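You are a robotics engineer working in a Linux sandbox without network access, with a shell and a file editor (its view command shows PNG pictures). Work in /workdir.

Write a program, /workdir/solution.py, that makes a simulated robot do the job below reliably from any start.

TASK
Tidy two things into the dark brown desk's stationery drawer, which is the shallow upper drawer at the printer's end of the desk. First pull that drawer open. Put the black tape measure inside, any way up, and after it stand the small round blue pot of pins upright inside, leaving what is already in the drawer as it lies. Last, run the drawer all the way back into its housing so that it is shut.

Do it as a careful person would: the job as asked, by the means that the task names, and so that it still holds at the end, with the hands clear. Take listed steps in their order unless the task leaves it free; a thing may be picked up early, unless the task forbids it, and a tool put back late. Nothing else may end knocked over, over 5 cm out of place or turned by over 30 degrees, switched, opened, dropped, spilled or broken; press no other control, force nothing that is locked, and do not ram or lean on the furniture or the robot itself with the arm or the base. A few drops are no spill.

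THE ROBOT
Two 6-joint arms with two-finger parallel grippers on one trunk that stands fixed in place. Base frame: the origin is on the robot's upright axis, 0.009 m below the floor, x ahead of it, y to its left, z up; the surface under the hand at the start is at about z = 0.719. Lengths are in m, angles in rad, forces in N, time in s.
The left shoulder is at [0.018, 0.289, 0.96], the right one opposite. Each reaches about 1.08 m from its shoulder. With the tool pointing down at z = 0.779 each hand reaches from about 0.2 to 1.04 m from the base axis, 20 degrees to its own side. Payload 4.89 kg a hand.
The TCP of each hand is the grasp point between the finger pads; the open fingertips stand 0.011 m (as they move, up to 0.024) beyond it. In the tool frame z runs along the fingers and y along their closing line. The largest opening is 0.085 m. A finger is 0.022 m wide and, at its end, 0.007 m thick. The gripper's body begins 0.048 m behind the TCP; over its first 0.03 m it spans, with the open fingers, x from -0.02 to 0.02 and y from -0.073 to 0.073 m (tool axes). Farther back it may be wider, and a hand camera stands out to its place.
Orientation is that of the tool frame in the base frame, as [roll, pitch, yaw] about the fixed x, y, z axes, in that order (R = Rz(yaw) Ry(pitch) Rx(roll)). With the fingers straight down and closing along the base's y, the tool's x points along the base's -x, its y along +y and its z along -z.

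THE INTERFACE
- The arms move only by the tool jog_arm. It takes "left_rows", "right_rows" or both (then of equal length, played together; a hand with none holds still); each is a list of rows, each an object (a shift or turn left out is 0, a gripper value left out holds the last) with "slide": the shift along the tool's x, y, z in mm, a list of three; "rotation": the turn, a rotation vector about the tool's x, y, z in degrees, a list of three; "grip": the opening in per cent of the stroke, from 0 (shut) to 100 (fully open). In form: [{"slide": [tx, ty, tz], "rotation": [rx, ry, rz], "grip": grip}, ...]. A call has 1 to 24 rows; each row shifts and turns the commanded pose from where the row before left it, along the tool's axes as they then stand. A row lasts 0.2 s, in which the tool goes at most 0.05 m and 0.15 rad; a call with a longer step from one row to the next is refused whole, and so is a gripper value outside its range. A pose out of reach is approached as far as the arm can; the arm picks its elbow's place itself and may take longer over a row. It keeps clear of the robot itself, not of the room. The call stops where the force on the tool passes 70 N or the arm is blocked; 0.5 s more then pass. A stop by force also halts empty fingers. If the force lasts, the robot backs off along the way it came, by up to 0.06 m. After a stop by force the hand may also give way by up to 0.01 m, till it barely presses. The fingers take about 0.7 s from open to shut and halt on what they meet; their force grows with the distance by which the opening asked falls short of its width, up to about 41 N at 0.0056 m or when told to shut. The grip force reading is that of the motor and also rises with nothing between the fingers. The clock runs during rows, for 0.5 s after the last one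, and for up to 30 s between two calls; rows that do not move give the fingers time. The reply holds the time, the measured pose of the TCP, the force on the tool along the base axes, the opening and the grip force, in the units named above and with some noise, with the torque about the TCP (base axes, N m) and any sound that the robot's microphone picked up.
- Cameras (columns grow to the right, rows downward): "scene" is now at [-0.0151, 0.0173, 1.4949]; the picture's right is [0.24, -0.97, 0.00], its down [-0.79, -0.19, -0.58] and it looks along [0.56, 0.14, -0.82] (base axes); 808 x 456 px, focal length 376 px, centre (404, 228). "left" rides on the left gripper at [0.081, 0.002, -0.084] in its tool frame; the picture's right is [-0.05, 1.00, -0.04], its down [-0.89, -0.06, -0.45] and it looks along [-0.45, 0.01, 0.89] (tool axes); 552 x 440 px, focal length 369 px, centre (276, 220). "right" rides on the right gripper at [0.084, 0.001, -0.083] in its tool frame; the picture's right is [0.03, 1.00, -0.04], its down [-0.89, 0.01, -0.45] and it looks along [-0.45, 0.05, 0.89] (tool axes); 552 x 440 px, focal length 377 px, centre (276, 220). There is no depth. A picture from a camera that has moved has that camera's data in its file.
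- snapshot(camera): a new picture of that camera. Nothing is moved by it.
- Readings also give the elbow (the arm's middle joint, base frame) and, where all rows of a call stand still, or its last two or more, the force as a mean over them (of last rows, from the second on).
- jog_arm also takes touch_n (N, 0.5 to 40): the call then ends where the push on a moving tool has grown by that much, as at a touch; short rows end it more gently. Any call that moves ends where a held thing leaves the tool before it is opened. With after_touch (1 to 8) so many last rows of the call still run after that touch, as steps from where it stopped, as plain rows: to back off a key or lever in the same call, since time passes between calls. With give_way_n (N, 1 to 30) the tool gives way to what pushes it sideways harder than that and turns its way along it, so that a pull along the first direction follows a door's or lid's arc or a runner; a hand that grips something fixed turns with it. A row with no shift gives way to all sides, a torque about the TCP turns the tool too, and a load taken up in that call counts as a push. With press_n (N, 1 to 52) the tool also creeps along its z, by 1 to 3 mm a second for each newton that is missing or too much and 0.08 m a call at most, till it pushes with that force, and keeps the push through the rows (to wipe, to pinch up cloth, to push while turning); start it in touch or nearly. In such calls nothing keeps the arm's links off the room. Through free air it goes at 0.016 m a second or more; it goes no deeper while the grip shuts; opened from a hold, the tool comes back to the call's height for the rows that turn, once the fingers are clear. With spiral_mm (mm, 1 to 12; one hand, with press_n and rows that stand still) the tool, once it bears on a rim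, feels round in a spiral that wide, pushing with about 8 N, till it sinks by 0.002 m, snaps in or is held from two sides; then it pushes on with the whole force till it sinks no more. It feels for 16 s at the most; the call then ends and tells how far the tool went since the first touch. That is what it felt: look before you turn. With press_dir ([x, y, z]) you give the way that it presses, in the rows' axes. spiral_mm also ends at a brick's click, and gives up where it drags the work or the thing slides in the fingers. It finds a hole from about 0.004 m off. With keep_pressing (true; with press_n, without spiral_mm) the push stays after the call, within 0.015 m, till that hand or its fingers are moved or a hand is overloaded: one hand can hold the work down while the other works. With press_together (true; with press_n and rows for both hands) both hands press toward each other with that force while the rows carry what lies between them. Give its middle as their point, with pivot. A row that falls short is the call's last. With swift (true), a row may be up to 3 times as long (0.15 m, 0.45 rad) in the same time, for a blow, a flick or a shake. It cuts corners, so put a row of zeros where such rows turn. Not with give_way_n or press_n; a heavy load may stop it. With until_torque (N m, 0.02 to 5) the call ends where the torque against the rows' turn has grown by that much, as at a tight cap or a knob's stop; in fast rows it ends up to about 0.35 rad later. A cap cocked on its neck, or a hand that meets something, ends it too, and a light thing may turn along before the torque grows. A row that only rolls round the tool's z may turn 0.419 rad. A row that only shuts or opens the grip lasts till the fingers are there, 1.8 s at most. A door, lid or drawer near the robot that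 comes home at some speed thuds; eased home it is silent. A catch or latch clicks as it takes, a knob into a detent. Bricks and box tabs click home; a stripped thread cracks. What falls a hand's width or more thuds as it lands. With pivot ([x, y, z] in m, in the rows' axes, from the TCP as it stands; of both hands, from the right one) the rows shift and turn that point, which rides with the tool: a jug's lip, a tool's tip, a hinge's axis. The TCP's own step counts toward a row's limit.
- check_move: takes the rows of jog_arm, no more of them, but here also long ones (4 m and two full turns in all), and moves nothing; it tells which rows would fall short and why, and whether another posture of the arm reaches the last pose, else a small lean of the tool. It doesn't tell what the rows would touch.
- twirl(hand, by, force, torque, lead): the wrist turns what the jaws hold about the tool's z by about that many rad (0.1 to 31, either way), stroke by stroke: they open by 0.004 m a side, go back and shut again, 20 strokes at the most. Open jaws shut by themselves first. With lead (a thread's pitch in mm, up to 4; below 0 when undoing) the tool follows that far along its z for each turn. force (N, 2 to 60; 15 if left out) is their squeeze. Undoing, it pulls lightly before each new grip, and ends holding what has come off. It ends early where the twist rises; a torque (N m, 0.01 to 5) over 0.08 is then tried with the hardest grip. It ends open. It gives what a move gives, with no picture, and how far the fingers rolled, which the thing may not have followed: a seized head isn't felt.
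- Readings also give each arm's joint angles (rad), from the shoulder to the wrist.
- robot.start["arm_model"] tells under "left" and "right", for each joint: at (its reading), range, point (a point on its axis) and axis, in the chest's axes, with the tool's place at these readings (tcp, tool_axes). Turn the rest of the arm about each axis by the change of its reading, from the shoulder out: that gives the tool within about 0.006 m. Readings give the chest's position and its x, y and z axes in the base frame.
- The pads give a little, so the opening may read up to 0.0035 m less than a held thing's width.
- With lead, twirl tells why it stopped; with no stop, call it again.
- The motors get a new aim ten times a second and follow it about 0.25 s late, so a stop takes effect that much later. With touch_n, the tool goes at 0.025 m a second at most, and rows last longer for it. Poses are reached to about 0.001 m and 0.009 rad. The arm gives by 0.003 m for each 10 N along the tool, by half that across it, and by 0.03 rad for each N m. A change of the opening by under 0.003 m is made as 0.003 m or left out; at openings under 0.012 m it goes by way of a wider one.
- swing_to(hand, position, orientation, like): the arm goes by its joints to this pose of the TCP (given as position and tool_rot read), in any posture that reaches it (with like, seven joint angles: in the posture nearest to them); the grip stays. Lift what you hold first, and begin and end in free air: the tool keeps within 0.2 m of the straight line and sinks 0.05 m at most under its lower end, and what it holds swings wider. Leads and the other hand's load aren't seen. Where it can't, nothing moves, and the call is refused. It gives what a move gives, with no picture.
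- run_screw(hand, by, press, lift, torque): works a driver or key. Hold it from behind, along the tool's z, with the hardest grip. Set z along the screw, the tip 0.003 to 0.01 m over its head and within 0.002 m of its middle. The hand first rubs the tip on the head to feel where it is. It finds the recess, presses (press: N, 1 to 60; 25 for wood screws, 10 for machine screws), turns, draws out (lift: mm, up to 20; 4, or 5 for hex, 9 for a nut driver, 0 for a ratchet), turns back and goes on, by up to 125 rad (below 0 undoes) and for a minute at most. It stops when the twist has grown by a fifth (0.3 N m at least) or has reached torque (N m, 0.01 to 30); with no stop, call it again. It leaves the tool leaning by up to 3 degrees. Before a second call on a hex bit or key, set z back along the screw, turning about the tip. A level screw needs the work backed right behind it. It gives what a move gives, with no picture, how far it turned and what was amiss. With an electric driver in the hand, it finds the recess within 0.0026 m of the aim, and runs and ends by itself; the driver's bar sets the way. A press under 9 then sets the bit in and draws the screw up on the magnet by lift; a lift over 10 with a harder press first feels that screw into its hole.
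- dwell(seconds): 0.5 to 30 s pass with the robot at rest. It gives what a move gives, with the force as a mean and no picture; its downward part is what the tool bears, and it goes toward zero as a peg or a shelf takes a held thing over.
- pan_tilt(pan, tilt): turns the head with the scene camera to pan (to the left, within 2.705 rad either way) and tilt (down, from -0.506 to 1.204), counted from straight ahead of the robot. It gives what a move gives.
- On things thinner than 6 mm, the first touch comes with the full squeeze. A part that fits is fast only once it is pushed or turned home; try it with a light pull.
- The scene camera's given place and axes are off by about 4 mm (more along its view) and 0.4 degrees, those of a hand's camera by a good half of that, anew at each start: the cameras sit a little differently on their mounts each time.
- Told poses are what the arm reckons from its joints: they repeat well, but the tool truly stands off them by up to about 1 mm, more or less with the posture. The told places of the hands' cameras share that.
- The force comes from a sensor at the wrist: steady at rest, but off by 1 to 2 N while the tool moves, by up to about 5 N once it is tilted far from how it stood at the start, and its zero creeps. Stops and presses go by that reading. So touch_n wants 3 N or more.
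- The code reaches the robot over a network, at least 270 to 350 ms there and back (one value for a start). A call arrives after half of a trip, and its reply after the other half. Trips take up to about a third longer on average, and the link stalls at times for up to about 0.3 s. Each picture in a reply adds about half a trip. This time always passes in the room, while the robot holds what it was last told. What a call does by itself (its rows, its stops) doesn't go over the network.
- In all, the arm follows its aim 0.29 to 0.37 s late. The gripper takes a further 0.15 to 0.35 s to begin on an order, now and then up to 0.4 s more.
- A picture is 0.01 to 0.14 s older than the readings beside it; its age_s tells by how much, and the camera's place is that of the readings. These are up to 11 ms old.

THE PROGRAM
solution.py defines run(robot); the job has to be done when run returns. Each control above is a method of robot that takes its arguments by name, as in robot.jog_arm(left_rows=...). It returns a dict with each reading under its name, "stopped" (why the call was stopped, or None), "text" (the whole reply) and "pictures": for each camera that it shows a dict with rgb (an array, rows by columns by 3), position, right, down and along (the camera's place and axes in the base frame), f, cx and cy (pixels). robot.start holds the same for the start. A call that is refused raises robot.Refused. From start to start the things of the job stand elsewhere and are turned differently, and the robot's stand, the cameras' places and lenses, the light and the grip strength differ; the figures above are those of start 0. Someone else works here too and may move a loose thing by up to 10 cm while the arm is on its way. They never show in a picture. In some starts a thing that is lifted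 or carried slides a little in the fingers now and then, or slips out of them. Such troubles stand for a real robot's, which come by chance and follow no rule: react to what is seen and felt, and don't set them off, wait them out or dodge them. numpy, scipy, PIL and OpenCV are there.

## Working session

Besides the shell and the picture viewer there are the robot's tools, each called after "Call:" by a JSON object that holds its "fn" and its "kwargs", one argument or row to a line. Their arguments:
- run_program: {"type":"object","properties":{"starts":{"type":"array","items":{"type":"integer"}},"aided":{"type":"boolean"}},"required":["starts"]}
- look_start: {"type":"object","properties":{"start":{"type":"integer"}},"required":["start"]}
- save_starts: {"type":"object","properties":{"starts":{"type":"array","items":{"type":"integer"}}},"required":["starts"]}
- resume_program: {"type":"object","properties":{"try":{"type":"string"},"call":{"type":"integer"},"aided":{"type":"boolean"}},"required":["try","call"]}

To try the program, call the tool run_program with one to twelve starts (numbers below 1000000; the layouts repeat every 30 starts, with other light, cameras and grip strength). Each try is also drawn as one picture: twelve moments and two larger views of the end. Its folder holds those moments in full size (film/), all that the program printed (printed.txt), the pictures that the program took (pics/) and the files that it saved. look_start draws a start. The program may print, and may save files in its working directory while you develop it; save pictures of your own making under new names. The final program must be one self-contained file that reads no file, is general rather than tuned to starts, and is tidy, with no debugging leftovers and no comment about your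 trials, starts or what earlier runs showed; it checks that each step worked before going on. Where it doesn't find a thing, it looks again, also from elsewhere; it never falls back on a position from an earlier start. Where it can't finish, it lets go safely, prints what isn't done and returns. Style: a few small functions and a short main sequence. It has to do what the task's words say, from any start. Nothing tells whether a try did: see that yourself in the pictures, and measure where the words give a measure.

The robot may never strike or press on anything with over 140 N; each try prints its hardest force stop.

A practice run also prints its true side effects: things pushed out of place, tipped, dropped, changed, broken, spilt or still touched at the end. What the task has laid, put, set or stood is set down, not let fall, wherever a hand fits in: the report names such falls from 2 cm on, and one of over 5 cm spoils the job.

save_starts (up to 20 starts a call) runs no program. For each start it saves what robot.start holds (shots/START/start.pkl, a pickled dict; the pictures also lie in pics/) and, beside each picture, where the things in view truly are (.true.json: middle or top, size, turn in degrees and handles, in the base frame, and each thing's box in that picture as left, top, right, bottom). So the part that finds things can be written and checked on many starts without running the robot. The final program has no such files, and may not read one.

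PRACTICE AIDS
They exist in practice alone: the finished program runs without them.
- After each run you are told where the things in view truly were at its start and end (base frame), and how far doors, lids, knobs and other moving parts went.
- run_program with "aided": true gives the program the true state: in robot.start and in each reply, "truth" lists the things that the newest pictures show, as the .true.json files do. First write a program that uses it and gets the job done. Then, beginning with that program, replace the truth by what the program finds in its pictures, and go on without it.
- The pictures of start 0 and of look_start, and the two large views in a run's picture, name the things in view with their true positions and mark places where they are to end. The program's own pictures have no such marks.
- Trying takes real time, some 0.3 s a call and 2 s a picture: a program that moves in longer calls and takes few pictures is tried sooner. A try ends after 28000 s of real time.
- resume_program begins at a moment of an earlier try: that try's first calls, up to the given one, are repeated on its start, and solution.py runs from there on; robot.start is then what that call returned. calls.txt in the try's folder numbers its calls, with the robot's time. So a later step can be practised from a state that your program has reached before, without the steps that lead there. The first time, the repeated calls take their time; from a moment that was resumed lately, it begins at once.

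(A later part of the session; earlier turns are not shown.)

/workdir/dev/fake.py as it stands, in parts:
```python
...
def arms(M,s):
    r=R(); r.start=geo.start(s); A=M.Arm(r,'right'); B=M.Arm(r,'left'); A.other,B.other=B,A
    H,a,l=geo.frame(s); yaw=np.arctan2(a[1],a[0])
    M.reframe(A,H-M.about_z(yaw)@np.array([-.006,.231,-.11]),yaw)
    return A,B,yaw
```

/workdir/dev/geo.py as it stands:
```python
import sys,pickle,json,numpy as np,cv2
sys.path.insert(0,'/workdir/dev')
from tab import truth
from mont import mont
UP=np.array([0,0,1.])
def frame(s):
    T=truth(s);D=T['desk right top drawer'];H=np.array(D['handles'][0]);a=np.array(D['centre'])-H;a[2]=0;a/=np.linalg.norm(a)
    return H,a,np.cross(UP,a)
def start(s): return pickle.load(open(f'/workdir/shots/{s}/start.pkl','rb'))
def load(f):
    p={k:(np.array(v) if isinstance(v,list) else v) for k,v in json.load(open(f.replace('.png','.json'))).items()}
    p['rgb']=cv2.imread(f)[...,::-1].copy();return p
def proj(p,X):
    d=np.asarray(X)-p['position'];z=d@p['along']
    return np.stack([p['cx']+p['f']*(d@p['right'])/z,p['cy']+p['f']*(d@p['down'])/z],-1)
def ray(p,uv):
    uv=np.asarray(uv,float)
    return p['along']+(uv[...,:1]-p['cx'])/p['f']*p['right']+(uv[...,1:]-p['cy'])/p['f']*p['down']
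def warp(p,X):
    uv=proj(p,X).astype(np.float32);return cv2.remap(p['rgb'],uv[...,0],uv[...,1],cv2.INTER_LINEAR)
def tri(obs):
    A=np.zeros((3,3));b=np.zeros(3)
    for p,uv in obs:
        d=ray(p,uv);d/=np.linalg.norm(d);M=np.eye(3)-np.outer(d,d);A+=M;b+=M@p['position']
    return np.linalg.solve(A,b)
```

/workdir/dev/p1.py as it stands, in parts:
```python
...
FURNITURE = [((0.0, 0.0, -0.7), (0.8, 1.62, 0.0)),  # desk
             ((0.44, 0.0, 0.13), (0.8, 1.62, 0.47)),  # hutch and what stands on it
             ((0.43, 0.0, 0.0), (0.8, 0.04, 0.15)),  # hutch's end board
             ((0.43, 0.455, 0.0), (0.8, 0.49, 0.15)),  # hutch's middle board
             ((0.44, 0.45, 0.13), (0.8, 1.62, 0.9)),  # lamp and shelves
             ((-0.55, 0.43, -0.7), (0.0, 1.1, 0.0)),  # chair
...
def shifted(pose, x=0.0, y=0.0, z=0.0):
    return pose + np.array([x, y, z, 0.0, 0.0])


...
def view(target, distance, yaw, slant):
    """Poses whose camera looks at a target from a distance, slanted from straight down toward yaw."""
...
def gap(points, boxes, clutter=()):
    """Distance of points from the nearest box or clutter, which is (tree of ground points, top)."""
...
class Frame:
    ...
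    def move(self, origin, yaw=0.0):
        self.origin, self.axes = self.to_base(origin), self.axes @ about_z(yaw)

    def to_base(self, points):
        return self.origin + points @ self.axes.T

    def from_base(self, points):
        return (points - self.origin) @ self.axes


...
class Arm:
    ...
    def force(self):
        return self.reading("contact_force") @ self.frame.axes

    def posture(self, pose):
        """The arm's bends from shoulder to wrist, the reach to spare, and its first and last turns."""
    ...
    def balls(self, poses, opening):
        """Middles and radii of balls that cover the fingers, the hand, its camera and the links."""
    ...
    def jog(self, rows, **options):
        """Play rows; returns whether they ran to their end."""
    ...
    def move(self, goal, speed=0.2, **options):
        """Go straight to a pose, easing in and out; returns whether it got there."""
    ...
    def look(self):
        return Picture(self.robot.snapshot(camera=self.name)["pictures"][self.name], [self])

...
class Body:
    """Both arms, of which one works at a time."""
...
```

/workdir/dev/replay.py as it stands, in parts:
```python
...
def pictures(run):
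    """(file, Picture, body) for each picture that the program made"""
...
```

```bash
cd /workdir && python3 dev/rep.py 018; tail -40 runs/018_start93/log.txt | cut -c1-260
```

```text
018_start17 corr[ 0.02 -0.03  0.06] ex[0.86] bar[(2, 0.77)] w0.0695 g37 F11/11 tb2
     T.75 T.88 T.9 [T r l-0.4 w0.035] <F> T.56 T- T.55 T- T.54L T- Td- T.58 T- T.56L T- T- T.59 T- T.55 T- T- Td- T.51 T- T- T-
    !  97.6 r move<carry<put_away 17 p[0.7355, -0.2383, 0.8311] F[0.1, -0.4, 1.2] w0.0 g29.3 stopped in row 11 (right hand): the held thing left the tool; the commanded pose is now the measured one 
    !  185.6 r move<look_down_at<search 11 p[1.0874, -0.2213, 0.8764] F[1.6, -0.4, -0.7] w0.0853 g0.0 ['stopped right hand out of reach, approached as far as the arm can: row 9 (row 9: joint 3 at its end (1 is at the shoulder); short by
    !! Stopped, as the tape measure was not found. Not done: put the tape measure in, stand the pot of pins in, shut the drawer.
018_start23 corr[ 0.03 -0.03  0.09] ex[0.83] bar[(-1, 0.81), (-1, 0.8)] w0.0695 g42 F16/36 tb4
     T- T.91 T.96 T.89 [T r l-0.9 w0.045] <T> Td.78 Td.78 P.83 P.88 P.78 [T r l-0.1 w0.040] <T> Pd.83 Pd.83
018_start28 corr[0.05 0.   0.08] ex[0.82, 0.85] bar[(-1, 0.72), (-2, 0.74)] w0.0696 g36 F11/22 tb4
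     T- T.84 T.87 T.91 [T r l-0.7 w0.070] <T> Td.6 Td.65 P.86 P.93 P.88 [T r l0.0 w0.040] <T> Pd.87 Pd.87
018_start75 corr[ 0.05 -0.02  0.08] ex[0.86, 0.87] bar[(0, 0.83), (0, 0.83)] w0.0696 g41 F15/38 tb4
     T- T.9 T.94 T.75 [T r l0.6 w0.074] <T> Td.68 Td.67 P.82 P.91 P.92 [T r l0.0 w0.040] <T> Pd- P- P- Pd- P- P- P- Pd.79 Pd.77
018_start88 corr[ 0.02 -0.01  0.08] ex[0.89] bar[(-2, 0.79), (-2, 0.81)] w0.0697 g37 F11/24 tb4
     T.5 T.93 T.87 [T r l-0.6 w0.070] <T> Td.85 Td.85 P- P- Pd- P- P.83 P.92 P.9 [T r l-0.3 w0.040] <T> Pd.88 Pd.88
    !  187.5 r move<carry<put_away 22 p[0.8043, -0.0195, 0.5841] F[-0.8, 0.3, -0.6] w0.0397 g35.9 stopped in row 17 (right hand): the arm was blocked (forearm on something outside); the commanded pose is now the measured one {'the right
018_start93 corr[ 0.06 -0.02  0.1 ] ex[0.85, 0.81] bar[(0, 0.82)] w0.0695 g21 F16/16 tb2
     T- T.73 T.91 T.91 [T l l0.5 w0.045] <T> Td.86 Td.79 P.89 P.8 P.93 [F l l0.3 w0.040] P.9 P.91 P.94 [T l l0.6 w0.040]
    !  218.6 l move<carry<put_away 12 p[0.6335, 0.2814, 0.6374] F[0.8, 1.1, 0.1] w0.0395 g21.0 stopped in row 11 (left hand): the arm was blocked; the commanded pose is now the measured one {'the left forearm leant on something, up to 6
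    !  227.4 l move<let_go 24 p[0.6327, 0.2777, 0.5784] F[0.9, 0.9, 0.5] w0.0395 g20.5 stopped in row 4 (left hand): the arm was blocked; the commanded pose is now the measured one {'the left forearm leant on something, up to 47 N': '',
    !! Stopped, as the way to the drawer is blocked. Not done: stand the pot of pins in, shut the drawer.
  snap 16 look_down_at<search<put_away 
## spot pot of pins desk (0.89, 0, array([0.332, 0.396, 5.319])) true [0.331 0.398 0.022] yaw -44.0 tilt 0 err [ 1.088 -2.536]
  155.7 l move<look_down_at<search 10 p[1.0038, 0.369, 0.8824] F[0.2, 0.8, 0.8] w0.0851 g0.1   
  snap 17 look_down_at<search<put_away 
## spot pot of pins desk (0.8, 0, array([0.331, 0.397, 5.311])) true [0.331 0.398 0.022] yaw -44.0 tilt 0 err [-0.139 -0.57 ]
  164.5 l move<travel<put_away 12 p[0.9186, 0.3889, 0.8857] F[0.0, 0.1, 0.0] w0.0851 g0.1   
  167.8 l move<travel<put_away 12 p[1.0227, 0.402, 0.8292] F[0.2, 0.3, 0.7] w0.0847 g0.2   
  snap 18 put_away 
## spot pot of pins desk (0.93, 0, array([0.332, 0.399, 5.467])) true [0.331 0.398 0.022] yaw -44.0 tilt 0 err [0.717 0.529]
  170.2 l grip<take<put_away 1 p[1.0227, 0.4022, 0.8293] F[0.3, 0.5, 0.7] w0.068 g0.0   
  174.5 l move<take<put_away 4 p[1.0224, 0.4019, 0.7442] F[0.6, 0.3, 0.8] w0.068 g0.0   
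  176.4 l grip<take<put_away 1 p[1.0225, 0.4019, 0.7443] F[0.4, 0.4, 0.5] w0.0 g16.7   
  178.3 l grip<withdraw<take 1 p[1.0224, 0.402, 0.7442] F[0.5, 0.2, 0.6] w0.0684 g0.1   
  180.4 l move<withdraw<take 6 p[1.0223, 0.4019, 0.8037] F[0.2, 0.0, -0.2] w0.0684 g0.1   
  181.6 l move<rise<withdraw 1 p[1.0225, 0.402, 0.8297] F[0.4, 0.2, -0.3] w0.0684 g0.0   
  183.3 l grip<withdraw<take 1 p[1.0221, 0.4015, 0.8293] F[0.2, 0.4, 0.4] w0.0851 g0.0   
## take False left [ 0.329  0.399  0.03  -0.448  0.3  ] 0.04
  186.4 l move<look_down_at<search 10 p[0.8624, 0.4188, 1.0133] F[0.3, 0.3, -0.2] w0.0851 g0.1   
  snap 19 look_down_at<search<put_away 
## spot pot of pins desk (0.9, 0, array([0.384, 0.468, 4.625])) true [0.381 0.465 0.022] yaw -44.0 tilt 0 err [2.872 2.803]
  189.9 l move<look_down_at<search 8 p[1.0057, 0.4732, 0.8656] F[-0.4, 0.4, 0.3] w0.0851 g0.1   
  snap 20 look_down_at<search<put_away 
## spot pot of pins desk (0.91, 0, array([0.383, 0.467, 5.274])) true [0.381 0.465 0.022] yaw -44.0 tilt 0 err [1.526 1.846]
  196.4 l move<travel<put_away 5 p[1.079, 0.4636, 0.83] F[0.5, 1.1, 1.0] w0.0851 g0.0   
  snap 21 put_away 
## spot pot of pins desk (0.94, 0, array([0.382, 0.466, 5.289])) true [0.381 0.465 0.022] yaw -44.0 tilt 0 err [0.678 1.338]
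  198.9 l grip<take<put_away 1 p[1.0788, 0.4638, 0.8298] F[0.3, 1.3, 0.7] w0.0684 g0.0   
  203.3 l move<take<put_away 4 p[1.0795, 0.4639, 0.7425] F[0.8, 0.9, 1.0] w0.0684 g0.1   
  205.6 l grip<take<put_away 1 p[1.0795, 0.4637, 0.7418] F[0.6, 1.1, 1.1] w0.0395 g21.0   
## take True left [0.378 0.467 0.029 0.038 0.6  ] 0.04
  207.6 l move<carry<put_away 5 p[1.0798, 0.4645, 0.8288] F[0.8, 0.8, -0.3] w0.0395 g20.2   
  211.7 l move<carry<put_away 16 p[0.846, 0.2725, 0.8285] F[1.5, 1.2, 0.3] w0.0395 g21.4   
  214.8 l move<carry<put_away 11 p[0.6345, 0.2954, 0.829] F[1.5, 0.9, 0.0] w0.0395 g20.2   
  218.6 l move<carry<put_away 12 p[0.6335, 0.2814, 0.6374] F[0.8, 1.1, 0.1] w0.0395 g21.0 stopped in row 11 (left hand): the arm was blocked; the commanded pose is now the measured one  {'the left forearm leant on something, up to 60 N': '', 'hardest press of 
Stopped, as the way to the drawer is blocked. Not done: stand the pot of pins in, shut the drawer.
  219.7 r grip<let_go 1 p[0.4359, -0.4603, 1.4305] F[0.1, 0.4, 0.1] w0.0851 g0.0   {'hardest press of base, trunk or arm so far': '42 N', 'stops so far': 1}
  225.4 l move<let_go 24 p[0.6325, 0.279, 0.5848] F[0.9, 1.2, 0.4] w0.0395 g20.6   {'the left forearm leant on something, up to 39 N': '', 'hardest press of base, trunk or arm so far': '42 N', 'stops so far': 1}
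  227.4 l move<let_go 24 p[0.6327, 0.2777, 0.5784] F[0.9, 0.9, 0.5] w0.0395 g20.5 stopped in row 4 (left hand): the arm was blocked; the commanded pose is now the measured one  {'the left forearm leant on something, up to 47 N': '', 'hardest press of base, tru
  229.5 l grip<let_go 1 p[0.6328, 0.2776, 0.5782] F[0.9, 0.9, 0.8] w0.0851 g0.0   {'the left forearm leant on something, up to 19 N': '', 'hardest press of base, trunk or arm so far': '42 N', 'stops so far': 2}
  232.5 l move<rise<let_go 10 p[0.6324, 0.2785, 0.8294] F[1.0, 1.1, 0.4] w0.0851 g0.0   {'the left forearm leant on something, up to 20 N': '', 'hardest press of base, trunk or arm so far': '42 N', 'stops so far': 2}
```

```bash
cd /workdir && grep -n "##\|snap\|left the" runs/018_start17/log.txt | cut -c1-220 | tail -70
```

```text
3:  snap 1 find_desk 
4:  snap 2 find_desk 
6:  snap 3 look_round<find_desk 
7:## rough [ 0.514 -0.063 -1.518] 0 err [-0.024  0.03  -0.004 -3.506]
9:  snap 4 look_down_at<find_desk 
10:## rough [ 0.008 -0.17   0.105] 0 err [-0.026 -0.141 -0.004  2.494]
11:## exact [ 0.024 -0.028  0.062] 0.86 err [-0.001  0.    -0.004  0.053]
15:  snap 5 find_bar<open_drawer 
17:  snap 6 find_bar<open_drawer 
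18:## bar [1.817 6.381 4.818] 0.77
27:  snap 7 look_down_at<open_drawer 
29:  snap 8 look_down_at<open_drawer 
31:  snap 9 look_down_at<search<put_away 
32:## spot tape measure desk (0.75, 0, array([0.337, 0.368, 0.022])) true [0.336 0.37  0.033] yaw 96.0 tilt 1 err [ 0.718 -2.753]
37:  snap 10 look_down_at<search<put_away 
38:## spot tape measure desk (0.88, 0, array([ 0.335,  0.371, -0.017])) true [0.336 0.37  0.033] yaw 96.0 tilt 1 err [-1.501  0.318]
40:  snap 11 put_away 
41:## spot tape measure desk (0.9, 0, array([ 0.331,  0.371, -0.015])) true [0.336 0.37  0.033] yaw 96.0 tilt 1 err [-4.661  0.478]
45:## take True right [ 0.332  0.371  0.04   3.124 -0.4  ] 0.035
47:  97.6 r move<carry<put_away 17 p[0.7355, -0.2383, 0.8311] F[0.1, -0.4, 1.2] w0.0 g29.3 stopped in row 11 (right hand): the held thing left the tool; the commanded pose is now the measured one  
51:## carry False [ 0.332  0.371  0.04   3.124 -0.4  ] [-0.145  0.146 -0.139  3.142 -0.4  ] 0.035
53:  snap 12 look_down_at<search<put_away 
54:## spot tape measure desk (0.56, 0, array([0.232, 0.311, 3.149])) true [0.233 0.322 0.015] yaw 97.0 tilt 90 err [ -1.074 -11.207]
56:  snap 13 look_down_at<search<put_away 
57:## spot tape measure desk None true [0.233 0.322 0.015] yaw 97.0 tilt 90 err 
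59:  snap 14 look_down_at<search<put_away 
60:## spot tape measure desk (0.55, 0, array([0.232, 0.311, 3.163])) true [0.233 0.322 0.015] yaw 97.0 tilt 90 err [ -0.651 -11.076]
62:  snap 15 look_down_at<search<put_away 
63:## spot tape measure desk None true [0.233 0.322 0.015] yaw 97.0 tilt 90 err 
65:  snap 16 look_down_at<search<put_away 
66:## spot tape measure desk (0.54, 1, array([0.232, 0.317, 5.307])) true [0.233 0.322 0.015] yaw 97.0 tilt 90 err [-1.114 -4.796]
68:  snap 17 look_down_at<search<put_away 
69:## spot tape measure desk None true [0.233 0.322 0.015] yaw 97.0 tilt 90 err 
71:  snap 18 look_down_at<search<put_away 
72:## spot tape measure drawer None true [0.233 0.322 0.015] yaw 97.0 tilt 90 err 
74:  snap 19 look_down_at<search<put_away 
75:## spot tape measure desk (0.58, 0, array([0.233, 0.31 , 0.094])) true [0.233 0.322 0.015] yaw 97.0 tilt 90 err [  0.43  -11.409]
77:  snap 20 look_down_at<search<put_away 
78:## spot tape measure desk None true [0.233 0.322 0.015] yaw 97.0 tilt 90 err 
80:  snap 21 look_down_at<search<put_away 
81:## spot tape measure desk (0.56, 1, array([0.234, 0.318, 5.303])) true [0.233 0.322 0.015] yaw 97.0 tilt 90 err [ 1.264 -3.232]
83:  snap 22 look_down_at<search<put_away 
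84:## spot tape measure desk None true [0.233 0.322 0.015] yaw 97.0 tilt 90 err 
86:  snap 23 look_down_at<search<put_away 
87:## spot tape measure desk None true [0.233 0.322 0.015] yaw 97.0 tilt 90 err 
89:  snap 24 look_down_at<search<put_away 
90:## spot tape measure desk (0.59, 0, array([ 0.232,  0.308, -0.033])) true [0.233 0.322 0.015] yaw 97.0 tilt 90 err [ -1.134 -13.669]
92:  snap 25 look_down_at<search<put_away 
93:## spot tape measure desk None true [0.233 0.322 0.015] yaw 97.0 tilt 90 err 
95:  snap 26 look_down_at<search<put_away 
96:## spot tape measure desk (0.55, 0, array([0.233, 0.308, 0.017])) true [0.233 0.322 0.015] yaw 97.0 tilt 90 err [  0.461 -13.535]
98:  snap 27 look_down_at<search<put_away 
99:## spot tape measure desk None true [0.233 0.322 0.015] yaw 97.0 tilt 90 err 
101:  snap 28 look_down_at<search<put_away 
102:## spot tape measure desk None true [0.233 0.322 0.015] yaw 97.0 tilt 90 err 
104:  snap 29 look_down_at<search<put_away 
105:## spot tape measure drawer None true [0.233 0.322 0.015] yaw 97.0 tilt 90 err 
107:  snap 30 look_down_at<search<put_away 
108:## spot tape measure desk (0.51, 0, array([0.234, 0.31 , 0.08 ])) true [0.233 0.322 0.015] yaw 97.0 tilt 90 err [  1.207 -11.954]
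110:  snap 31 look_down_at<search<put_away 
111:## spot tape measure desk None true [0.233 0.322 0.015] yaw 97.0 tilt 90 err 
113:  snap 32 look_down_at<search<put_away 
114:## spot tape measure desk None true [0.233 0.322 0.015] yaw 97.0 tilt 90 err 
116:  snap 33 look_down_at<search<put_away 
117:## spot tape measure desk None true [0.233 0.322 0.015] yaw 97.0 tilt 90 err 
```

```bash
cd /workdir && grep -n "leant" runs/018_start88/log.txt runs/018_start93/log.txt | cut -c1-500; grep -n "## carry\|## take" runs/018_start88/log.txt; grep -l leant runs/*/log.txt; ls runs/018_start93 runs/018_start93/film; ls runs/018_start17/pics | head -80 | tr '\n' ' '; cat dev/replay.py dev/mont.py
```

```text
runs/018_start88/log.txt:91:  187.5 r move<carry<put_away 22 p[0.8043, -0.0195, 0.5841] F[-0.8, 0.3, -0.6] w0.0397 g35.9 stopped in row 17 (right hand): the arm was blocked (forearm on something outside); the commanded pose is now the measured one  {'the right forearm leant on something, up to 79 N': '', 'hardest press of base, trunk or arm so far': '78 N', 'stops so far': 1}
runs/018_start93/log.txt:105:  218.6 l move<carry<put_away 12 p[0.6335, 0.2814, 0.6374] F[0.8, 1.1, 0.1] w0.0395 g21.0 stopped in row 11 (left hand): the arm was blocked; the commanded pose is now the measured one  {'the left forearm leant on something, up to 60 N': '', 'hardest press of base, trunk or arm so far': '42 N', 'stops so far': 1}
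runs/018_start93/log.txt:108:  225.4 l move<let_go 24 p[0.6325, 0.279, 0.5848] F[0.9, 1.2, 0.4] w0.0395 g20.6   {'the left forearm leant on something, up to 39 N': '', 'hardest press of base, trunk or arm so far': '42 N', 'stops so far': 1}
runs/018_start93/log.txt:109:  227.4 l move<let_go 24 p[0.6327, 0.2777, 0.5784] F[0.9, 0.9, 0.5] w0.0395 g20.5 stopped in row 4 (left hand): the arm was blocked; the commanded pose is now the measured one  {'the left forearm leant on something, up to 47 N': '', 'hardest press of base, trunk or arm so far': '42 N', 'stops so far': 2}
runs/018_start93/log.txt:110:  229.5 l grip<let_go 1 p[0.6328, 0.2776, 0.5782] F[0.9, 0.9, 0.8] w0.0851 g0.0   {'the left forearm leant on something, up to 19 N': '', 'hardest press of base, trunk or arm so far': '42 N', 'stops so far': 2}
runs/018_start93/log.txt:111:  232.5 l move<rise<let_go 10 p[0.6324, 0.2785, 0.8294] F[1.0, 1.1, 0.4] w0.0851 g0.0   {'the left forearm leant on something, up to 20 N': '', 'hardest press of base, trunk or arm so far': '42 N', 'stops so far': 2}
45:## take True right [ 0.253  0.548  0.04   4.332 -0.6  ] 0.07
55:## carry True [ 0.253  0.548  0.04   4.332 -0.6  ] [-0.131  0.158 -0.139  3.927 -0.6  ] 0.07
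86:## take True right [ 0.073  0.248  0.03   4.119 -0.3  ] 0.04
96:## carry True [ 0.073  0.248  0.03   4.119 -0.3  ] [-0.069  0.309 -0.149  4.189 -0.3  ] 0.04
runs/018_start23/log.txt
runs/018_start88/log.txt
runs/018_start93/log.txt
runs/018_start93:
calls.txt
film
film.png
frames.pkl
log.txt
pics
printed.txt
shots.json
solution.py

runs/018_start93/film:
00_0s.png
01_18s.png
02_33s.png
03_54s.png
04_73s.png
05_100s.png
06_114s.png
07_139s.png
08_156s.png
09_186s.png
10_208s.png
11_233s.png
000_left.json 000_left.png 000_right.json 000_right.png 000_scene.json 000_scene.png 004_right.json 004_right.png 005_left.json 005_left.png 007_scene.json 007_scene.png 010_right.json 010_right.png 016_left.json 016_left.png 018_left.json 018_left.png 031_left.json 031_left.png 034_left.json 034_left.png 037_left.json 037_left.png 044_right.json 044_right.png 047_right.json 047_right.png 060_right.json 060_right.png 063_right.json 063_right.png 065_right.json 065_right.png 068_right.json 068_right.png 070_right.json 070_right.png 073_right.json 073_right.png 075_right.json 075_right.png 078_right.json 078_right.png 080_right.json 080_right.png 083_right.json 083_right.png 085_right.json 085_right.png 087_right.json 087_right.png 090_right.json 090_right.png 092_right.json 092_right.png 095_right.json 095_right.png 097_right.json 097_right.png 099_right.json 099_right.png 102_right.json 102_right.png 104_right.json 104_right.png 107_right.json 107_right.png 109_right.json 109_right.png 111_right.json 111_right.png import sys,pickle,glob,os,json,time; sys.path.insert(0,'/workdir/dev')
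import geo
from mont import mont
exec(''.join(open(f'/workdir/dev/p{i}.py').read() for i in (1,2,3,4)))
np.set_printoptions(precision=3,suppress=True,linewidth=200)
class R: pass
def pictures(run):
    """(file, Picture, body) for each picture that the program made"""
    d='/workdir/runs/'+run; K=pickle.load(open(d+'/frames.pkl','rb')); files=sorted(glob.glob(d+'/pics/*.png'))
    files=[d+f'/pics/000_{n}.png' for n in('scene','right','left')]+[f for f in files if '/000_' not in f]
    r=R(); r.start=geo.start(0)
    for a in K[0]['arms'].values(): r.start.update(a)
    j=0
    for k in K:
        while np.linalg.norm(np.subtract(json.load(open(files[j][:-4]+'.json'))['position'],k['position']))>3e-4: j+=1
        f=files[j]; j+=1
        def make(k=k,f=f):
            b=Body(r); b.frame.origin,b.frame.axes=k['origin'],k['axes']
            for a in b.arms: a.state.update(k['arms'].get(a.name,{})); a.parked=a.name not in k['arms']
            return Picture(geo.load(f),[a for a in b.arms if a.name in k['arms']]),b
        yield f,make,k
import sys,cv2,numpy as np
def mont(ims,out,cols=2,scale=1):
    h=max(i.shape[0] for i in ims);w=max(i.shape[1] for i in ims)
    rows=(len(ims)+cols-1)//cols
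    M=np.zeros((rows*h,cols*w,3),np.uint8)
    for k,i in enumerate(ims):
        if i.ndim==2:i=cv2.cvtColor(i,cv2.COLOR_GRAY2BGR)
        M[k//cols*h:k//cols*h+i.shape[0],k%cols*w:k%cols*w+i.shape[1]]=i
    if scale!=1:M=cv2.resize(M,None,fx=scale,fy=scale,interpolation=cv2.INTER_AREA if scale<1 else cv2.INTER_CUBIC)
    cv2.imwrite(out,M)
if __name__=='__main__':
    mont([cv2.imread(f) for f in sys.argv[4:]],sys.argv[1],int(sys.argv[2]),float(sys.argv[3]))
```

View /workdir/runs/018_start93/film.png

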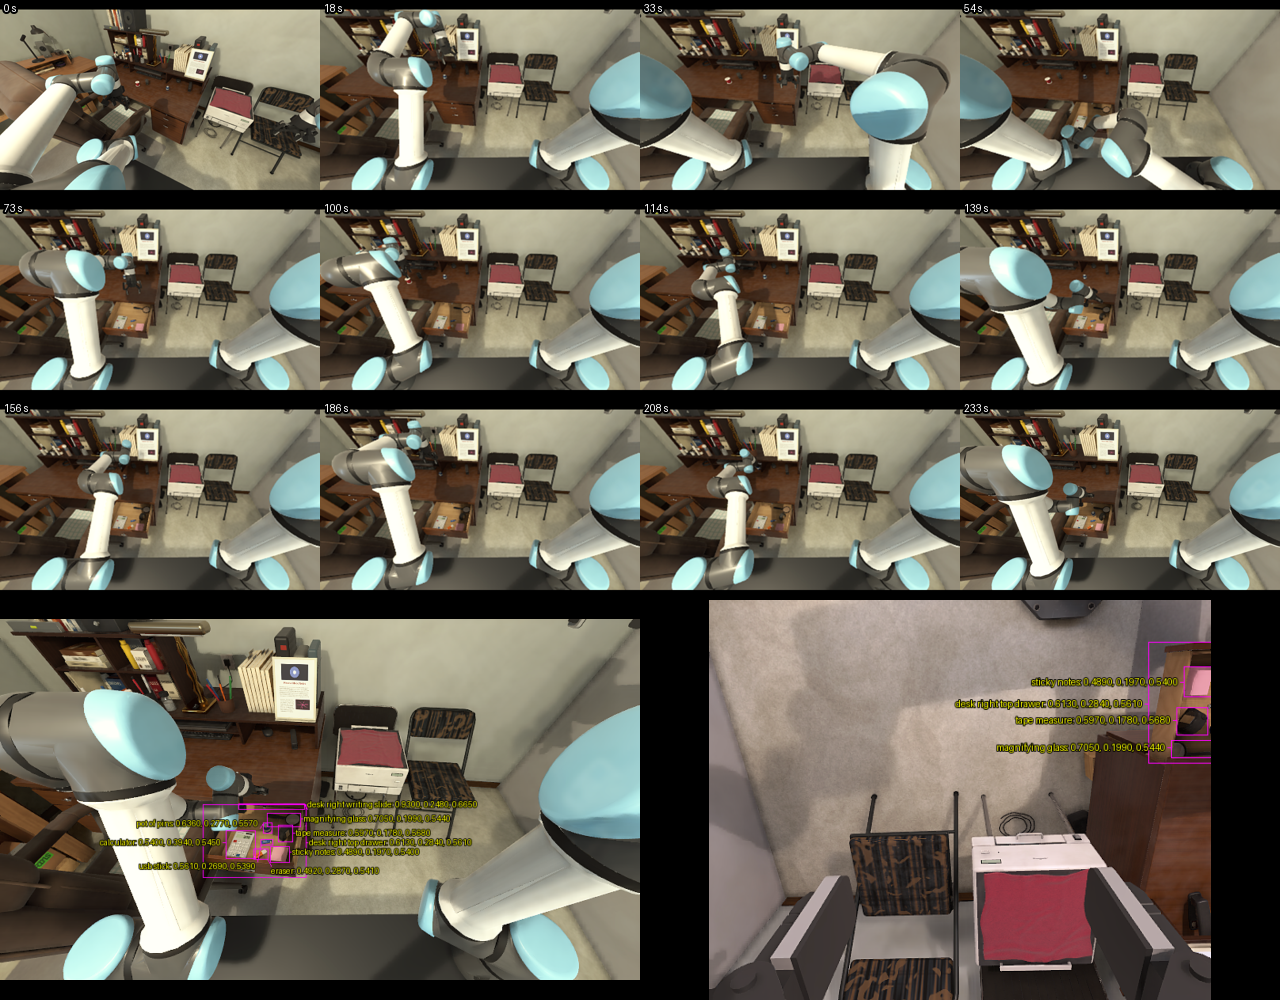

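```bash
cd /workdir && grep -n "leant" runs/018_start23/log.txt | cut -c1-400;  grep -n "## carry\|## take" runs/018_start23/log.txt; sed -n 1,3p runs/018_start93/calls.txt | cut -c1-600; grep -n "" runs/018_start93/calls.txt | tail -8 | cut -c1-400; grep -c "hardest press" runs/*/log.txt | grep -v ":0"
```

```text
54:  123.2 r move<carry<put_away 22 p[0.6413, 0.0017, 0.5631] F[-3.6, -0.4, -3.5] w0.0319 g42.3 stopped in row 15 (right hand): the force on the tool changed by as much as was asked; the commanded pose now lies on the row's line, as far along as the tool got  {'the right forearm leant on something, up to 13 N': ''}
55:  124.9 r grip<withdraw<carry 1 p[0.6424, 0.0019, 0.5645] F[-2.8, -0.4, -1.1] w0.0733 g0.1   {'the right forearm leant on something, up to 14 N': ''}
56:  127.1 r move<withdraw<carry 6 p[0.6412, 0.0015, 0.6232] F[-3.2, 0.5, -1.9] w0.0733 g0.0   {'the right forearm leant on something, up to 13 N': ''}
49:## take True right [ 0.294  0.627  0.038  4.331 -0.9  ] 0.045000000000000005
59:## carry True [ 0.294  0.627  0.038  4.331 -0.9  ] [-0.1    0.232 -0.141  3.927 -0.9  ] 0.045000000000000005
78:## take True right [ 0.259  0.42   0.03   3.866 -0.1  ] 0.04
88:## carry True [ 0.259  0.42   0.03   3.866 -0.1  ] [-0.156  0.145 -0.149  3.927 -0.1  ] 0.04
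1 4.6 s jog_arm
2 8.8 s jog_arm
3 9.1 s snapshot
81:81 211.7 s jog_arm
82:82 214.8 s jog_arm
83:83 218.6 s jog_arm
84:84 219.7 s jog_arm
85:85 225.4 s jog_arm
86:86 227.4 s jog_arm
87:87 229.5 s jog_arm
88:88 232.5 s jog_arm
runs/018_start88/log.txt:45
runs/018_start93/log.txt:6
```

```bash
cd /workdir && cat > /tmp/a.py <<'E'
import sys; sys.path.insert(0,'/workdir/dev')
from replay import *
for run,pose,pb in (('018_start23',[-0.1,0.232,-0.141,3.927,-0.9],[0.6413, 0.0017, 0.5631]),('018_start88',[-0.069,0.309,-0.149,4.189,-0.3],[0.8043, -0.0195, 0.5841]),('018_start93',None,[0.6335, 0.2814, 0.6374])):
    f,make,k=list(pictures(run))[-1]; p,b=make(); arm=b.arms[run.endswith('93')]
    print(run,'tcp',b.frame.from_base(np.array(pb)),'shoulder',arm.shoulder)
    if pose is None: continue
    pose=np.array(pose); pose[:3]=b.frame.from_base(np.array(pb))
    bends=arm.posture(pose)[0]; print(bends); print(b.frame.to_base(bends))
    m,r=arm.balls(pose[None],.06); g=gap(m,FURNITURE)[0]-r; print(np.c_[m[0],r,g][-14:])
E
python3 /tmp/a.py; python3 - <<'E'
import pickle,numpy as np
s=pickle.load(open('/workdir/shots/0/start.pkl','rb'))
for k,v in s['arm_model']['right'].items(): print(k,np.round(v,3).tolist())
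E
```

```text
018_start23 tcp [-0.1    0.232 -0.14 ] shoulder [ 0.268 -0.385  0.256]
[[ 0.268 -0.385  0.256]
 [ 0.147 -0.47   0.256]
 [-0.081 -0.121  0.342]
 [ 0.029 -0.044  0.342]
 [-0.057  0.102 -0.011]
 [-0.178  0.018 -0.011]
 [-0.234  0.098  0.01 ]]
[[ 0.06  -0.42   0.96 ]
 [-0.035 -0.307  0.96 ]
 [ 0.292 -0.049  1.046]
 [ 0.378 -0.151  1.046]
 [ 0.516 -0.053  0.692]
 [ 0.421  0.06   0.692]
 [ 0.496  0.123  0.714]]
[[-0.026 -0.082  0.342  0.06   0.14 ]
 [ 0.029 -0.044  0.342  0.06   0.14 ]
 [ 0.017 -0.023  0.292  0.045  0.155]
 [ 0.004 -0.002  0.241  0.045  0.155]
 [-0.008  0.019  0.191  0.045  0.146]
 [-0.02   0.04   0.14   0.045  0.097]
 [-0.033  0.06   0.09   0.045  0.05 ]
 [-0.045  0.081  0.039  0.045  0.014]
 [-0.057  0.102 -0.011  0.045  0.012]
 [-0.097  0.074 -0.011  0.045  0.052]
 [-0.138  0.046 -0.011  0.045  0.093]
 [-0.178  0.018 -0.011  0.045  0.133]
 [-0.206  0.058 -0.001  0.045  0.155]
 [-0.234  0.098  0.01   0.045  0.155]]
018_start88 tcp [-0.071  0.314 -0.133] shoulder [ 0.269 -0.459  0.243]
[[ 0.269 -0.459  0.243]
 [ 0.129 -0.506  0.243]
 [ 0.013 -0.111  0.348]
 [ 0.14  -0.069  0.348]
 [ 0.064  0.205  0.078]
 [-0.076  0.159  0.078]
 [-0.107  0.252  0.098]]
[[ 0.06  -0.42   0.96 ]
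 [ 0.003 -0.284  0.96 ]
 [ 0.388 -0.137  1.065]
 [ 0.44  -0.26   1.065]
 [ 0.707 -0.163  0.795]
 [ 0.649 -0.027  0.795]
 [ 0.74   0.011  0.815]]
[[ 0.076 -0.09   0.348  0.06   0.14 ]
 [ 0.14  -0.069  0.348  0.06   0.14 ]
 [ 0.129 -0.029  0.309  0.045  0.155]
 [ 0.118  0.01   0.271  0.045  0.155]
 [ 0.107  0.049  0.232  0.045  0.155]
 [ 0.096  0.088  0.194  0.045  0.149]
 [ 0.085  0.127  0.155  0.045  0.11 ]
 [ 0.074  0.166  0.116  0.045  0.071]
 [ 0.064  0.205  0.078  0.045  0.033]
 [ 0.017  0.19   0.078  0.045  0.033]
 [-0.03   0.174  0.078  0.045  0.038]
 [-0.076  0.159  0.078  0.045  0.064]
 [-0.092  0.205  0.088  0.045  0.082]
 [-0.107  0.252  0.098  0.045  0.1  ]]
018_start93 tcp [-0.045  0.236 -0.077] shoulder [-0.63   0.312  0.246]
at [-0.109, 0.269, 0.0, 1.657, 1.927, 1.571, -0.11]
range [[-2.967, 2.967], [-1.658, 1.955], [0.0, 0.0], [0.035, 2.862], [-1.152, 4.765], [-2.967, 2.967], [-3.054, 3.054]]
point [[0.06, -0.42, 0.0], [0.075, -0.283, 0.0], [0.075, -0.283, 0.0], [0.173, -0.425, 0.41], [0.538, -0.466, 0.273], [0.552, -0.339, 0.273], [0.652, -0.35, 0.173]]
axis [[0.0, 0.0, 1.0], [0.109, 0.994, 0.0], [0.0, 0.0, 0.0], [0.109, 0.994, 0.0], [-0.109, -0.994, 0.0], [-0.994, 0.109, -0.0], [0.0, 0.0, -1.0]]Traceback (most recent call last):
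  File "<stdin>", line 3, in <module>
    return _wrapfunc(a, 'round', decimals=decimals, out=out)
    return _wrapit(obj, method, *args, **kwds)
    result = getattr(arr, method)(*args, **kwds)
numpy._core._exceptions._UFuncOutputCastingError: Cannot cast ufunc 'multiply' output from dtype('float64') to dtype('bool') with casting rule 'same_kind'
```

```bash
cd /workdir && ls runs/018_start88/film runs/018_start23/film
```

```text
runs/018_start23/film:
00_0s.png
01_18s.png
02_34s.png
03_53s.png
04_75s.png
05_97s.png
06_113s.png
07_134s.png
08_164s.png
09_197s.png
10_231s.png
11_258s.png

runs/018_start88/film:
00_0s.png
01_17s.png
02_33s.png
03_53s.png
04_73s.png
05_96s.png
06_112s.png
07_136s.png
08_166s.png
09_198s.png
10_234s.png
11_273s.png
```

```bash
cd /workdir && grep "187.5" runs/018_start88/calls.txt; grep "123.2" runs/018_start23/calls.txt; cat > solution.py <<'E'
def run(robot):
    s=robot.start
    print({k:v for k,v in s.items() if k.startswith(('left','right')) and ('joint' in k or 'pos' in k or 'rot' in k or 'elbow' in k)})
    print(s.get('text','')[-700:])
    import numpy as np
    h='left' if s['left_position'][2]<s['right_position'][2] else 'right'
    p=s[h+'_position']
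    robot.pan_tilt(pan=float(np.arctan2(p[1],p[0])),tilt=0.85)
    for c in ('scene','left','right'): robot.snapshot(camera=c)
E
```

```text
72 187.5 s jog_arm
45 123.2 s jog_arm
```

Call:
{"fn": "resume_program", "kwargs": {
  "try": "018_start88",
  "call": 72,
  "aided": true
}}

```text
start 88: the program ran to its end; ended at 190 s after 4 calls; force stops 0; side effects: phial is still touched; picture: runs/019_start88/film.png
truly, at the start (base frame, m): desk right top drawer middle [0.743, -0.319, 0.564], slid to 0.0 (shut 0.0, open 0.38); tape measure middle [1.067, -0.329, 0.751], turned 72.0 degrees; pot of pins middle [0.752, -0.173, 0.74], turned 32.0 degrees; copy holder middle [0.672, -0.627, 1.021], turned -176.0 degrees; stapler arm middle [0.725, -0.595, 0.758], turned to -0.0 degrees (shut 0.0, open 9.0); desk right writing slide middle [0.745, -0.349, 0.668], slid to 0.0 (shut 0.0, open 0.3); stapler middle [0.726, -0.596, 0.733], turned 146.0 degrees
truly, at the end (base frame, m): desk right top drawer middle [0.715, 0.047, 0.564], slid to 0.3673 (shut 0.0, open 0.38); tape measure middle [0.648, 0.024, 0.572], turned 49.0 degrees; inside of the desk right top drawer top [0.719, -0.009, 0.538], turned -176.0 degrees; pot of pins middle [0.807, -0.022, 0.577], turned 37.0 degrees; calculator middle [0.81, 0.122, 0.548], turned -176.0 degrees; usb stick middle [0.702, 0.087, 0.543], turned 161.0 degrees; magnifying glass middle [0.658, -0.064, 0.547], turned -158.0 degrees; eraser middle [0.694, 0.173, 0.544], turned 126.0 degrees; sticky notes middle [0.594, 0.155, 0.543], turned -137.0 degrees; desk right file drawer middle [0.742, -0.307, 0.339], slid to -0.0 (shut 0.0, open 0.4); seat cloth middle [1.189, 0.147, 0.561], its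 own corners [[1.043, -0.02, 0.561], [1.344, 0.002, 0.561], [1.33, 0.304, 0.561], [1.028, 0.283, 0.561]], 100% lying open
truly, parts that move: desk right top drawer slides from 0 (shut) to 380 (open) mm: 0 at the start, 0 to 367.3 on the way, 367.3 at the end; stapler arm turns from 0 (shut) to 9 (open) degrees: -0 at the start, -0 to -0 on the way, -0 at the end; desk right writing slide slides from 0 (shut) to 300 (open) mm: 0 at the start, 0 to 0 on the way, 0 at the end; desk right file drawer slides from 0 (shut) to 400 (open) mm: -0 at the start, -0 to -0 on the way, -0 at the end
{'left_position': [0.383, 0.2198, 1.4321], 'left_tool_rot': [3.138, -0.002, 2.595], 'left_joint angles': [0.197, -0.021, 0.0, 0.763, 0.742, 1.574, -0.349], 'left_elbow': [0.05, 0.4151, 1.385], 'right_position': [0.8043, -0.0198, 0.5841], 'right_tool_rot': [-3.131, -0.3, -0.451], 'right_joint angles': [0.396, 1.318, 0.0, 1.018, 2.546, 1.789, -2.318], 'right_elbow': [0.437, -0.2553, 1.0662], "right joints allow a turn about the tool's z of": [5.236, -0.698]}
: [-3.131, -0.3, -0.451]
right_contact_force: [-0.8, 0.3, -0.6]
right_ft_torque: [-0.04, -0.12, -0.04]
right_gripper_width: 0.0397
right_grasp_force: 36.4
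right_joint angles: [0.396, 1.318, 0.0, 1.018, 2.546, 1.789, -2.318]
right_elbow: [0.437, -0.2553, 1.0662]
right joints allow a turn about the tool's z of: [5.236, -0.698]
the right forearm leant on something, up to 79 N
chest position: [0.0001, 0.0, 0.9601]
chest axes: [[1.0, 0.0, 0.0], [0.0, 1.0, 0.0], [0.0, 0.0, 1.0]]
head pan, tilt: [-0.002, 0.85]
hardest press of base, trunk or arm so far: 78 N
stops so far: 1
stopped in row 17 (right hand): the arm was blocked (forearm on something outside); the commanded pose is now the measured one
```

Call:
{"fn": "resume_program", "kwargs": {
  "try": "018_start93",
  "call": 83,
  "aided": true
}}

```text
start 93: the program ran to its end; ended at 222 s after 4 calls; force stops 0; side effects: phial is still touched; picture: runs/020_start93/film.png
truly, at the start (base frame, m): desk right top drawer middle [0.9, 0.252, 0.561], slid to 0.0 (shut 0.0, open 0.38); tape measure middle [1.036, 0.695, 0.747], turned -144.0 degrees; pot of pins middle [1.025, 0.401, 0.736], turned -44.0 degrees
truly, at the end (base frame, m): desk right top drawer middle [0.613, 0.284, 0.561], slid to 0.2887 (shut 0.0, open 0.38); tape measure middle [0.597, 0.178, 0.568], turned 144.0 degrees; inside of the desk right top drawer top [0.669, 0.277, 0.535], turned -96.0 degrees; pot of pins middle [0.636, 0.281, 0.632], turned -47.0 degrees; usb stick middle [0.561, 0.269, 0.539], turned -79.0 degrees; magnifying glass middle [0.705, 0.199, 0.544], turned -101.0 degrees; calculator middle [0.54, 0.394, 0.545], turned -100.0 degrees; eraser middle [0.492, 0.287, 0.541], turned -55.0 degrees; sticky notes middle [0.489, 0.197, 0.54], turned -96.0 degrees; ruler middle [0.856, 0.27, 0.536], turned -105.0 degrees; desk right writing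 slide middle [0.93, 0.248, 0.665], slid to 0.0 (shut 0.0, open 0.3); desk right file drawer middle [0.888, 0.253, 0.336], slid to 0.0 (shut 0.0, open 0.4)
truly, parts that move: desk right top drawer slides from 0 (shut) to 380 (open) mm: 0 at the start, 0 to 288.7 on the way, 288.7 at the end; desk right writing slide slides from 0 (shut) to 300 (open) mm: 0 at the start, 0 to 0 on the way, 0 at the end; desk right file drawer slides from 0 (shut) to 400 (open) mm: 0 at the start, 0 to 0 on the way, 0 at the end; stapler arm turns from 0 (shut) to 9 (open) degrees: -0 at the start, -0 to -0 on the way, -0 at the end; desk lamp head turns from -20 (shut) to 30 (open) degrees: 0.3 at the start, 0.3 to 0.3 on the way, 0.3 at the end
{'left_position': [0.6332, 0.2815, 0.6374], 'left_tool_rot': [3.136, 0.606, 3.028], 'left_joint angles': [-0.023, 1.051, 0.0, 2.136, 3.789, 1.497, -0.113], 'left_elbow': [0.4289, 0.4208, 1.1708], 'right_position': [0.4362, -0.4602, 1.4303], 'right_tool_rot': [-3.139, 0.0, 3.031], 'right_joint angles': [-0.468, -0.031, 0.0, 0.778, 0.749, 1.573, -0.356], 'right_elbow': [0.0521, -0.408, 1.385], "left joints allow a turn about the tool's z of": [2.793, -3.142]}
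4602, 1.4303]
right_tool_rot: [-3.139, 0.0, 3.031]
right_contact_force: [0.0, 0.4, 0.1]
right_ft_torque: [-0.05, -0.02, 0.01]
right_gripper_width: 0.0851
right_grasp_force: 0.0
right_joint angles: [-0.468, -0.031, 0.0, 0.778, 0.749, 1.573, -0.356]
right_elbow: [0.0521, -0.408, 1.385]
left joints allow a turn about the tool's z of: [2.793, -3.142]
the left forearm leant on something, up to 60 N
chest position: [-0.0001, 0.0001, 0.9601]
chest axes: [[1.0, 0.0001, 0.0], [-0.0001, 1.0, 0.0], [0.0, 0.0, 1.0]]
head pan, tilt: [-0.002, 0.85]
hardest press of base, trunk or arm so far: 42 N
stops so far: 1
stopped in row 11 (left hand): the arm was blocked; the commanded pose is now the measured one
```

```bash
cd /workdir && ls runs/019_start88/pics runs/020_start93/pics | tr '\n' ' '; python3 dev/mont.py /tmp/m.png 2 1 $(ls runs/019_start88/pics/*scene.png | tail -1) $(ls runs/019_start88/pics/*left.png | tail -1) $(ls runs/020_start93/pics/*scene.png | tail -1) $(ls runs/020_start93/pics/*right.png | tail -1)
```

```text
runs/019_start88/pics: 099_scene.json 099_scene.png 100_left.json 100_left.png 101_right.json 101_right.png  runs/020_start93/pics: 111_scene.json 111_scene.png 112_left.json 112_left.png 113_right.json 113_right.png 
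```

View /tmp/m.png

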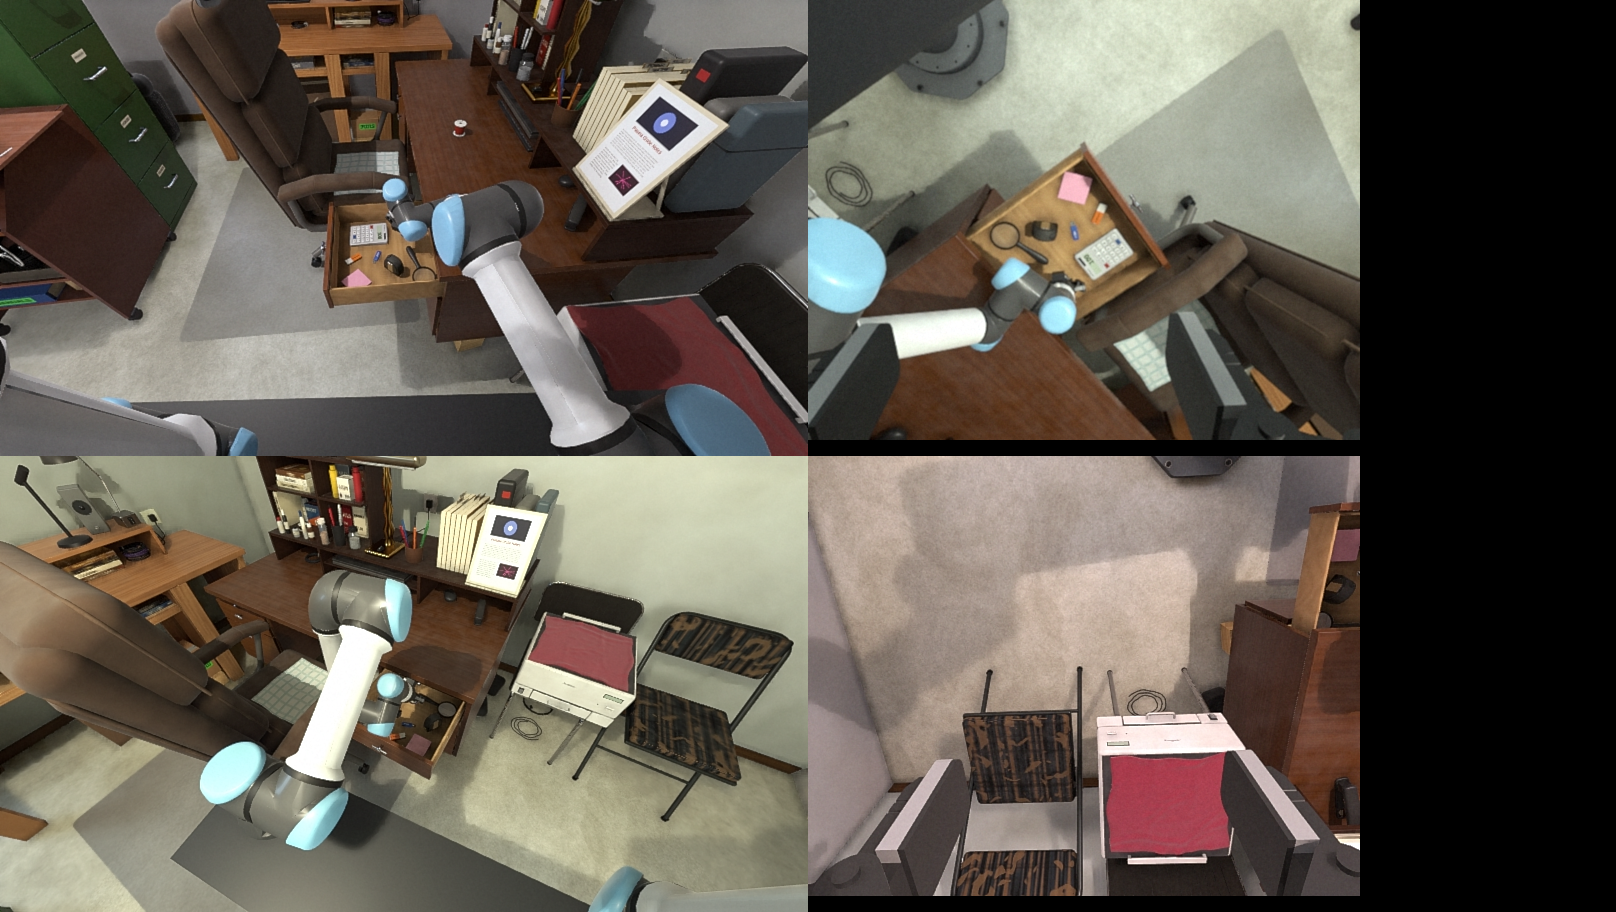

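```bash
cd /workdir && cat > /tmp/x.py <<'E'

def run(robot):
    import pickle
    body=Body(robot); k=K
    body.frame.origin,body.frame.axes=np.array(k[0]),np.array(k[1])
    R,L=body.arms
    def rep(t): print(t,R.pose.round(3),R.force.round(1),[l for l in R.state['text'].split('\n') if 'leant' in l or 'stopped' in l])
    p=R.pose
    for tgt,d,yaw,sl in (((-0.02,0.28,0.02),0.42,0.0,1.25),((-0.02,0.28,0.02),0.42,0.9,1.3)):
        print(L.move(view(np.array(tgt),d,yaw,sl))); L.look()
    R.move(shifted(p,z=0.02)); R.jog([{}]*3); rep('up')
    R.move(shifted(p,x=-0.03,z=0.02)); rep('out')
    R.move(shifted(p,x=-0.03,z=-0.012),speed=0.02); rep('down')
    L.look()
E
python3 - <<'E'
import pickle
k=pickle.load(open('/workdir/runs/018_start88/frames.pkl','rb'))[-1]
open('/workdir/solution.py','w').write(''.join(open(f'/workdir/dev/p{i}.py').read() for i in (1,2,3,4))+f"\nK={[k['origin'].tolist(),k['axes'].tolist()]}\n"+open('/tmp/x.py').read())
E
```

```text
(no output)
```

Call:
{"fn": "resume_program", "kwargs": {
  "try": "018_start88",
  "call": 72,
  "aided": true
}}

```text
start 88: the program ran to its end; ended at 207 s after 10 calls; force stops 0; side effects: phial is still touched; picture: runs/021_start88/film.png
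truly, at the start (base frame, m): desk right top drawer middle [0.743, -0.319, 0.564], slid to 0.0 (shut 0.0, open 0.38); tape measure middle [1.067, -0.329, 0.751], turned 72.0 degrees; pot of pins middle [0.752, -0.173, 0.74], turned 32.0 degrees; copy holder middle [0.672, -0.627, 1.021], turned -176.0 degrees; stapler arm middle [0.725, -0.595, 0.758], turned to -0.0 degrees (shut 0.0, open 9.0); desk right writing slide middle [0.745, -0.349, 0.668], slid to 0.0 (shut 0.0, open 0.3); stapler middle [0.726, -0.596, 0.733], turned 146.0 degrees
truly, at the end (base frame, m): desk right top drawer middle [0.715, 0.047, 0.564], slid to 0.3673 (shut 0.0, open 0.38); tape measure middle [0.648, 0.024, 0.572], turned 49.0 degrees; inside of the desk right top drawer top [0.719, -0.009, 0.538], turned -176.0 degrees; pot of pins middle [0.805, 0.008, 0.565], turned 37.0 degrees; calculator middle [0.81, 0.122, 0.548], turned -176.0 degrees; usb stick middle [0.702, 0.087, 0.543], turned 161.0 degrees; magnifying glass middle [0.658, -0.064, 0.547], turned -158.0 degrees; eraser middle [0.694, 0.173, 0.544], turned 126.0 degrees; ruler middle [0.728, -0.202, 0.54], turned -177.0 degrees; sticky notes middle [0.594, 0.155, 0.543], turned -137.0 degrees; desk right writing slide middle [0.745, -0.349, 0.668], slid to 0.0 (shut 0.0, open 0.3); desk right file drawer middle [0.742, -0.307, 0.339], slid to -0.0 (shut 0.0, open 0.4); seat cloth middle [1.189, 0.147, 0.561], its own corners [[1.043, -0.02, 0.561], [1.344, 0.002, 0.561], [1.33, 0.304, 0.561], [1.028, 0.283, 0.561]], 100% lying open
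truly, parts that move: desk right top drawer slides from 0 (shut) to 380 (open) mm: 0 at the start, 0 to 367.3 on the way, 367.3 at the end; stapler arm turns from 0 (shut) to 9 (open) degrees: -0 at the start, -0 to -0 on the way, -0 at the end; desk right writing slide slides from 0 (shut) to 300 (open) mm: 0 at the start, 0 to 0 on the way, 0 at the end; desk right file drawer slides from 0 (shut) to 400 (open) mm: -0 at the start, -0 to -0 on the way, -0 at the end
True
True
up [-0.071  0.314 -0.113  4.184 -0.297] [-0.5 -0.5 -0.2] []
out [-0.101  0.314 -0.113  4.184 -0.305] [ 0.1 -0.8  0.3] []
down [-0.102  0.314 -0.145  4.185 -0.297] [0.  0.  0.7] []
```

```bash
cd /workdir && python3 dev/mont.py /tmp/m.png 3 1 runs/021_start88/pics/*left.png
```

```text
(no output)
```

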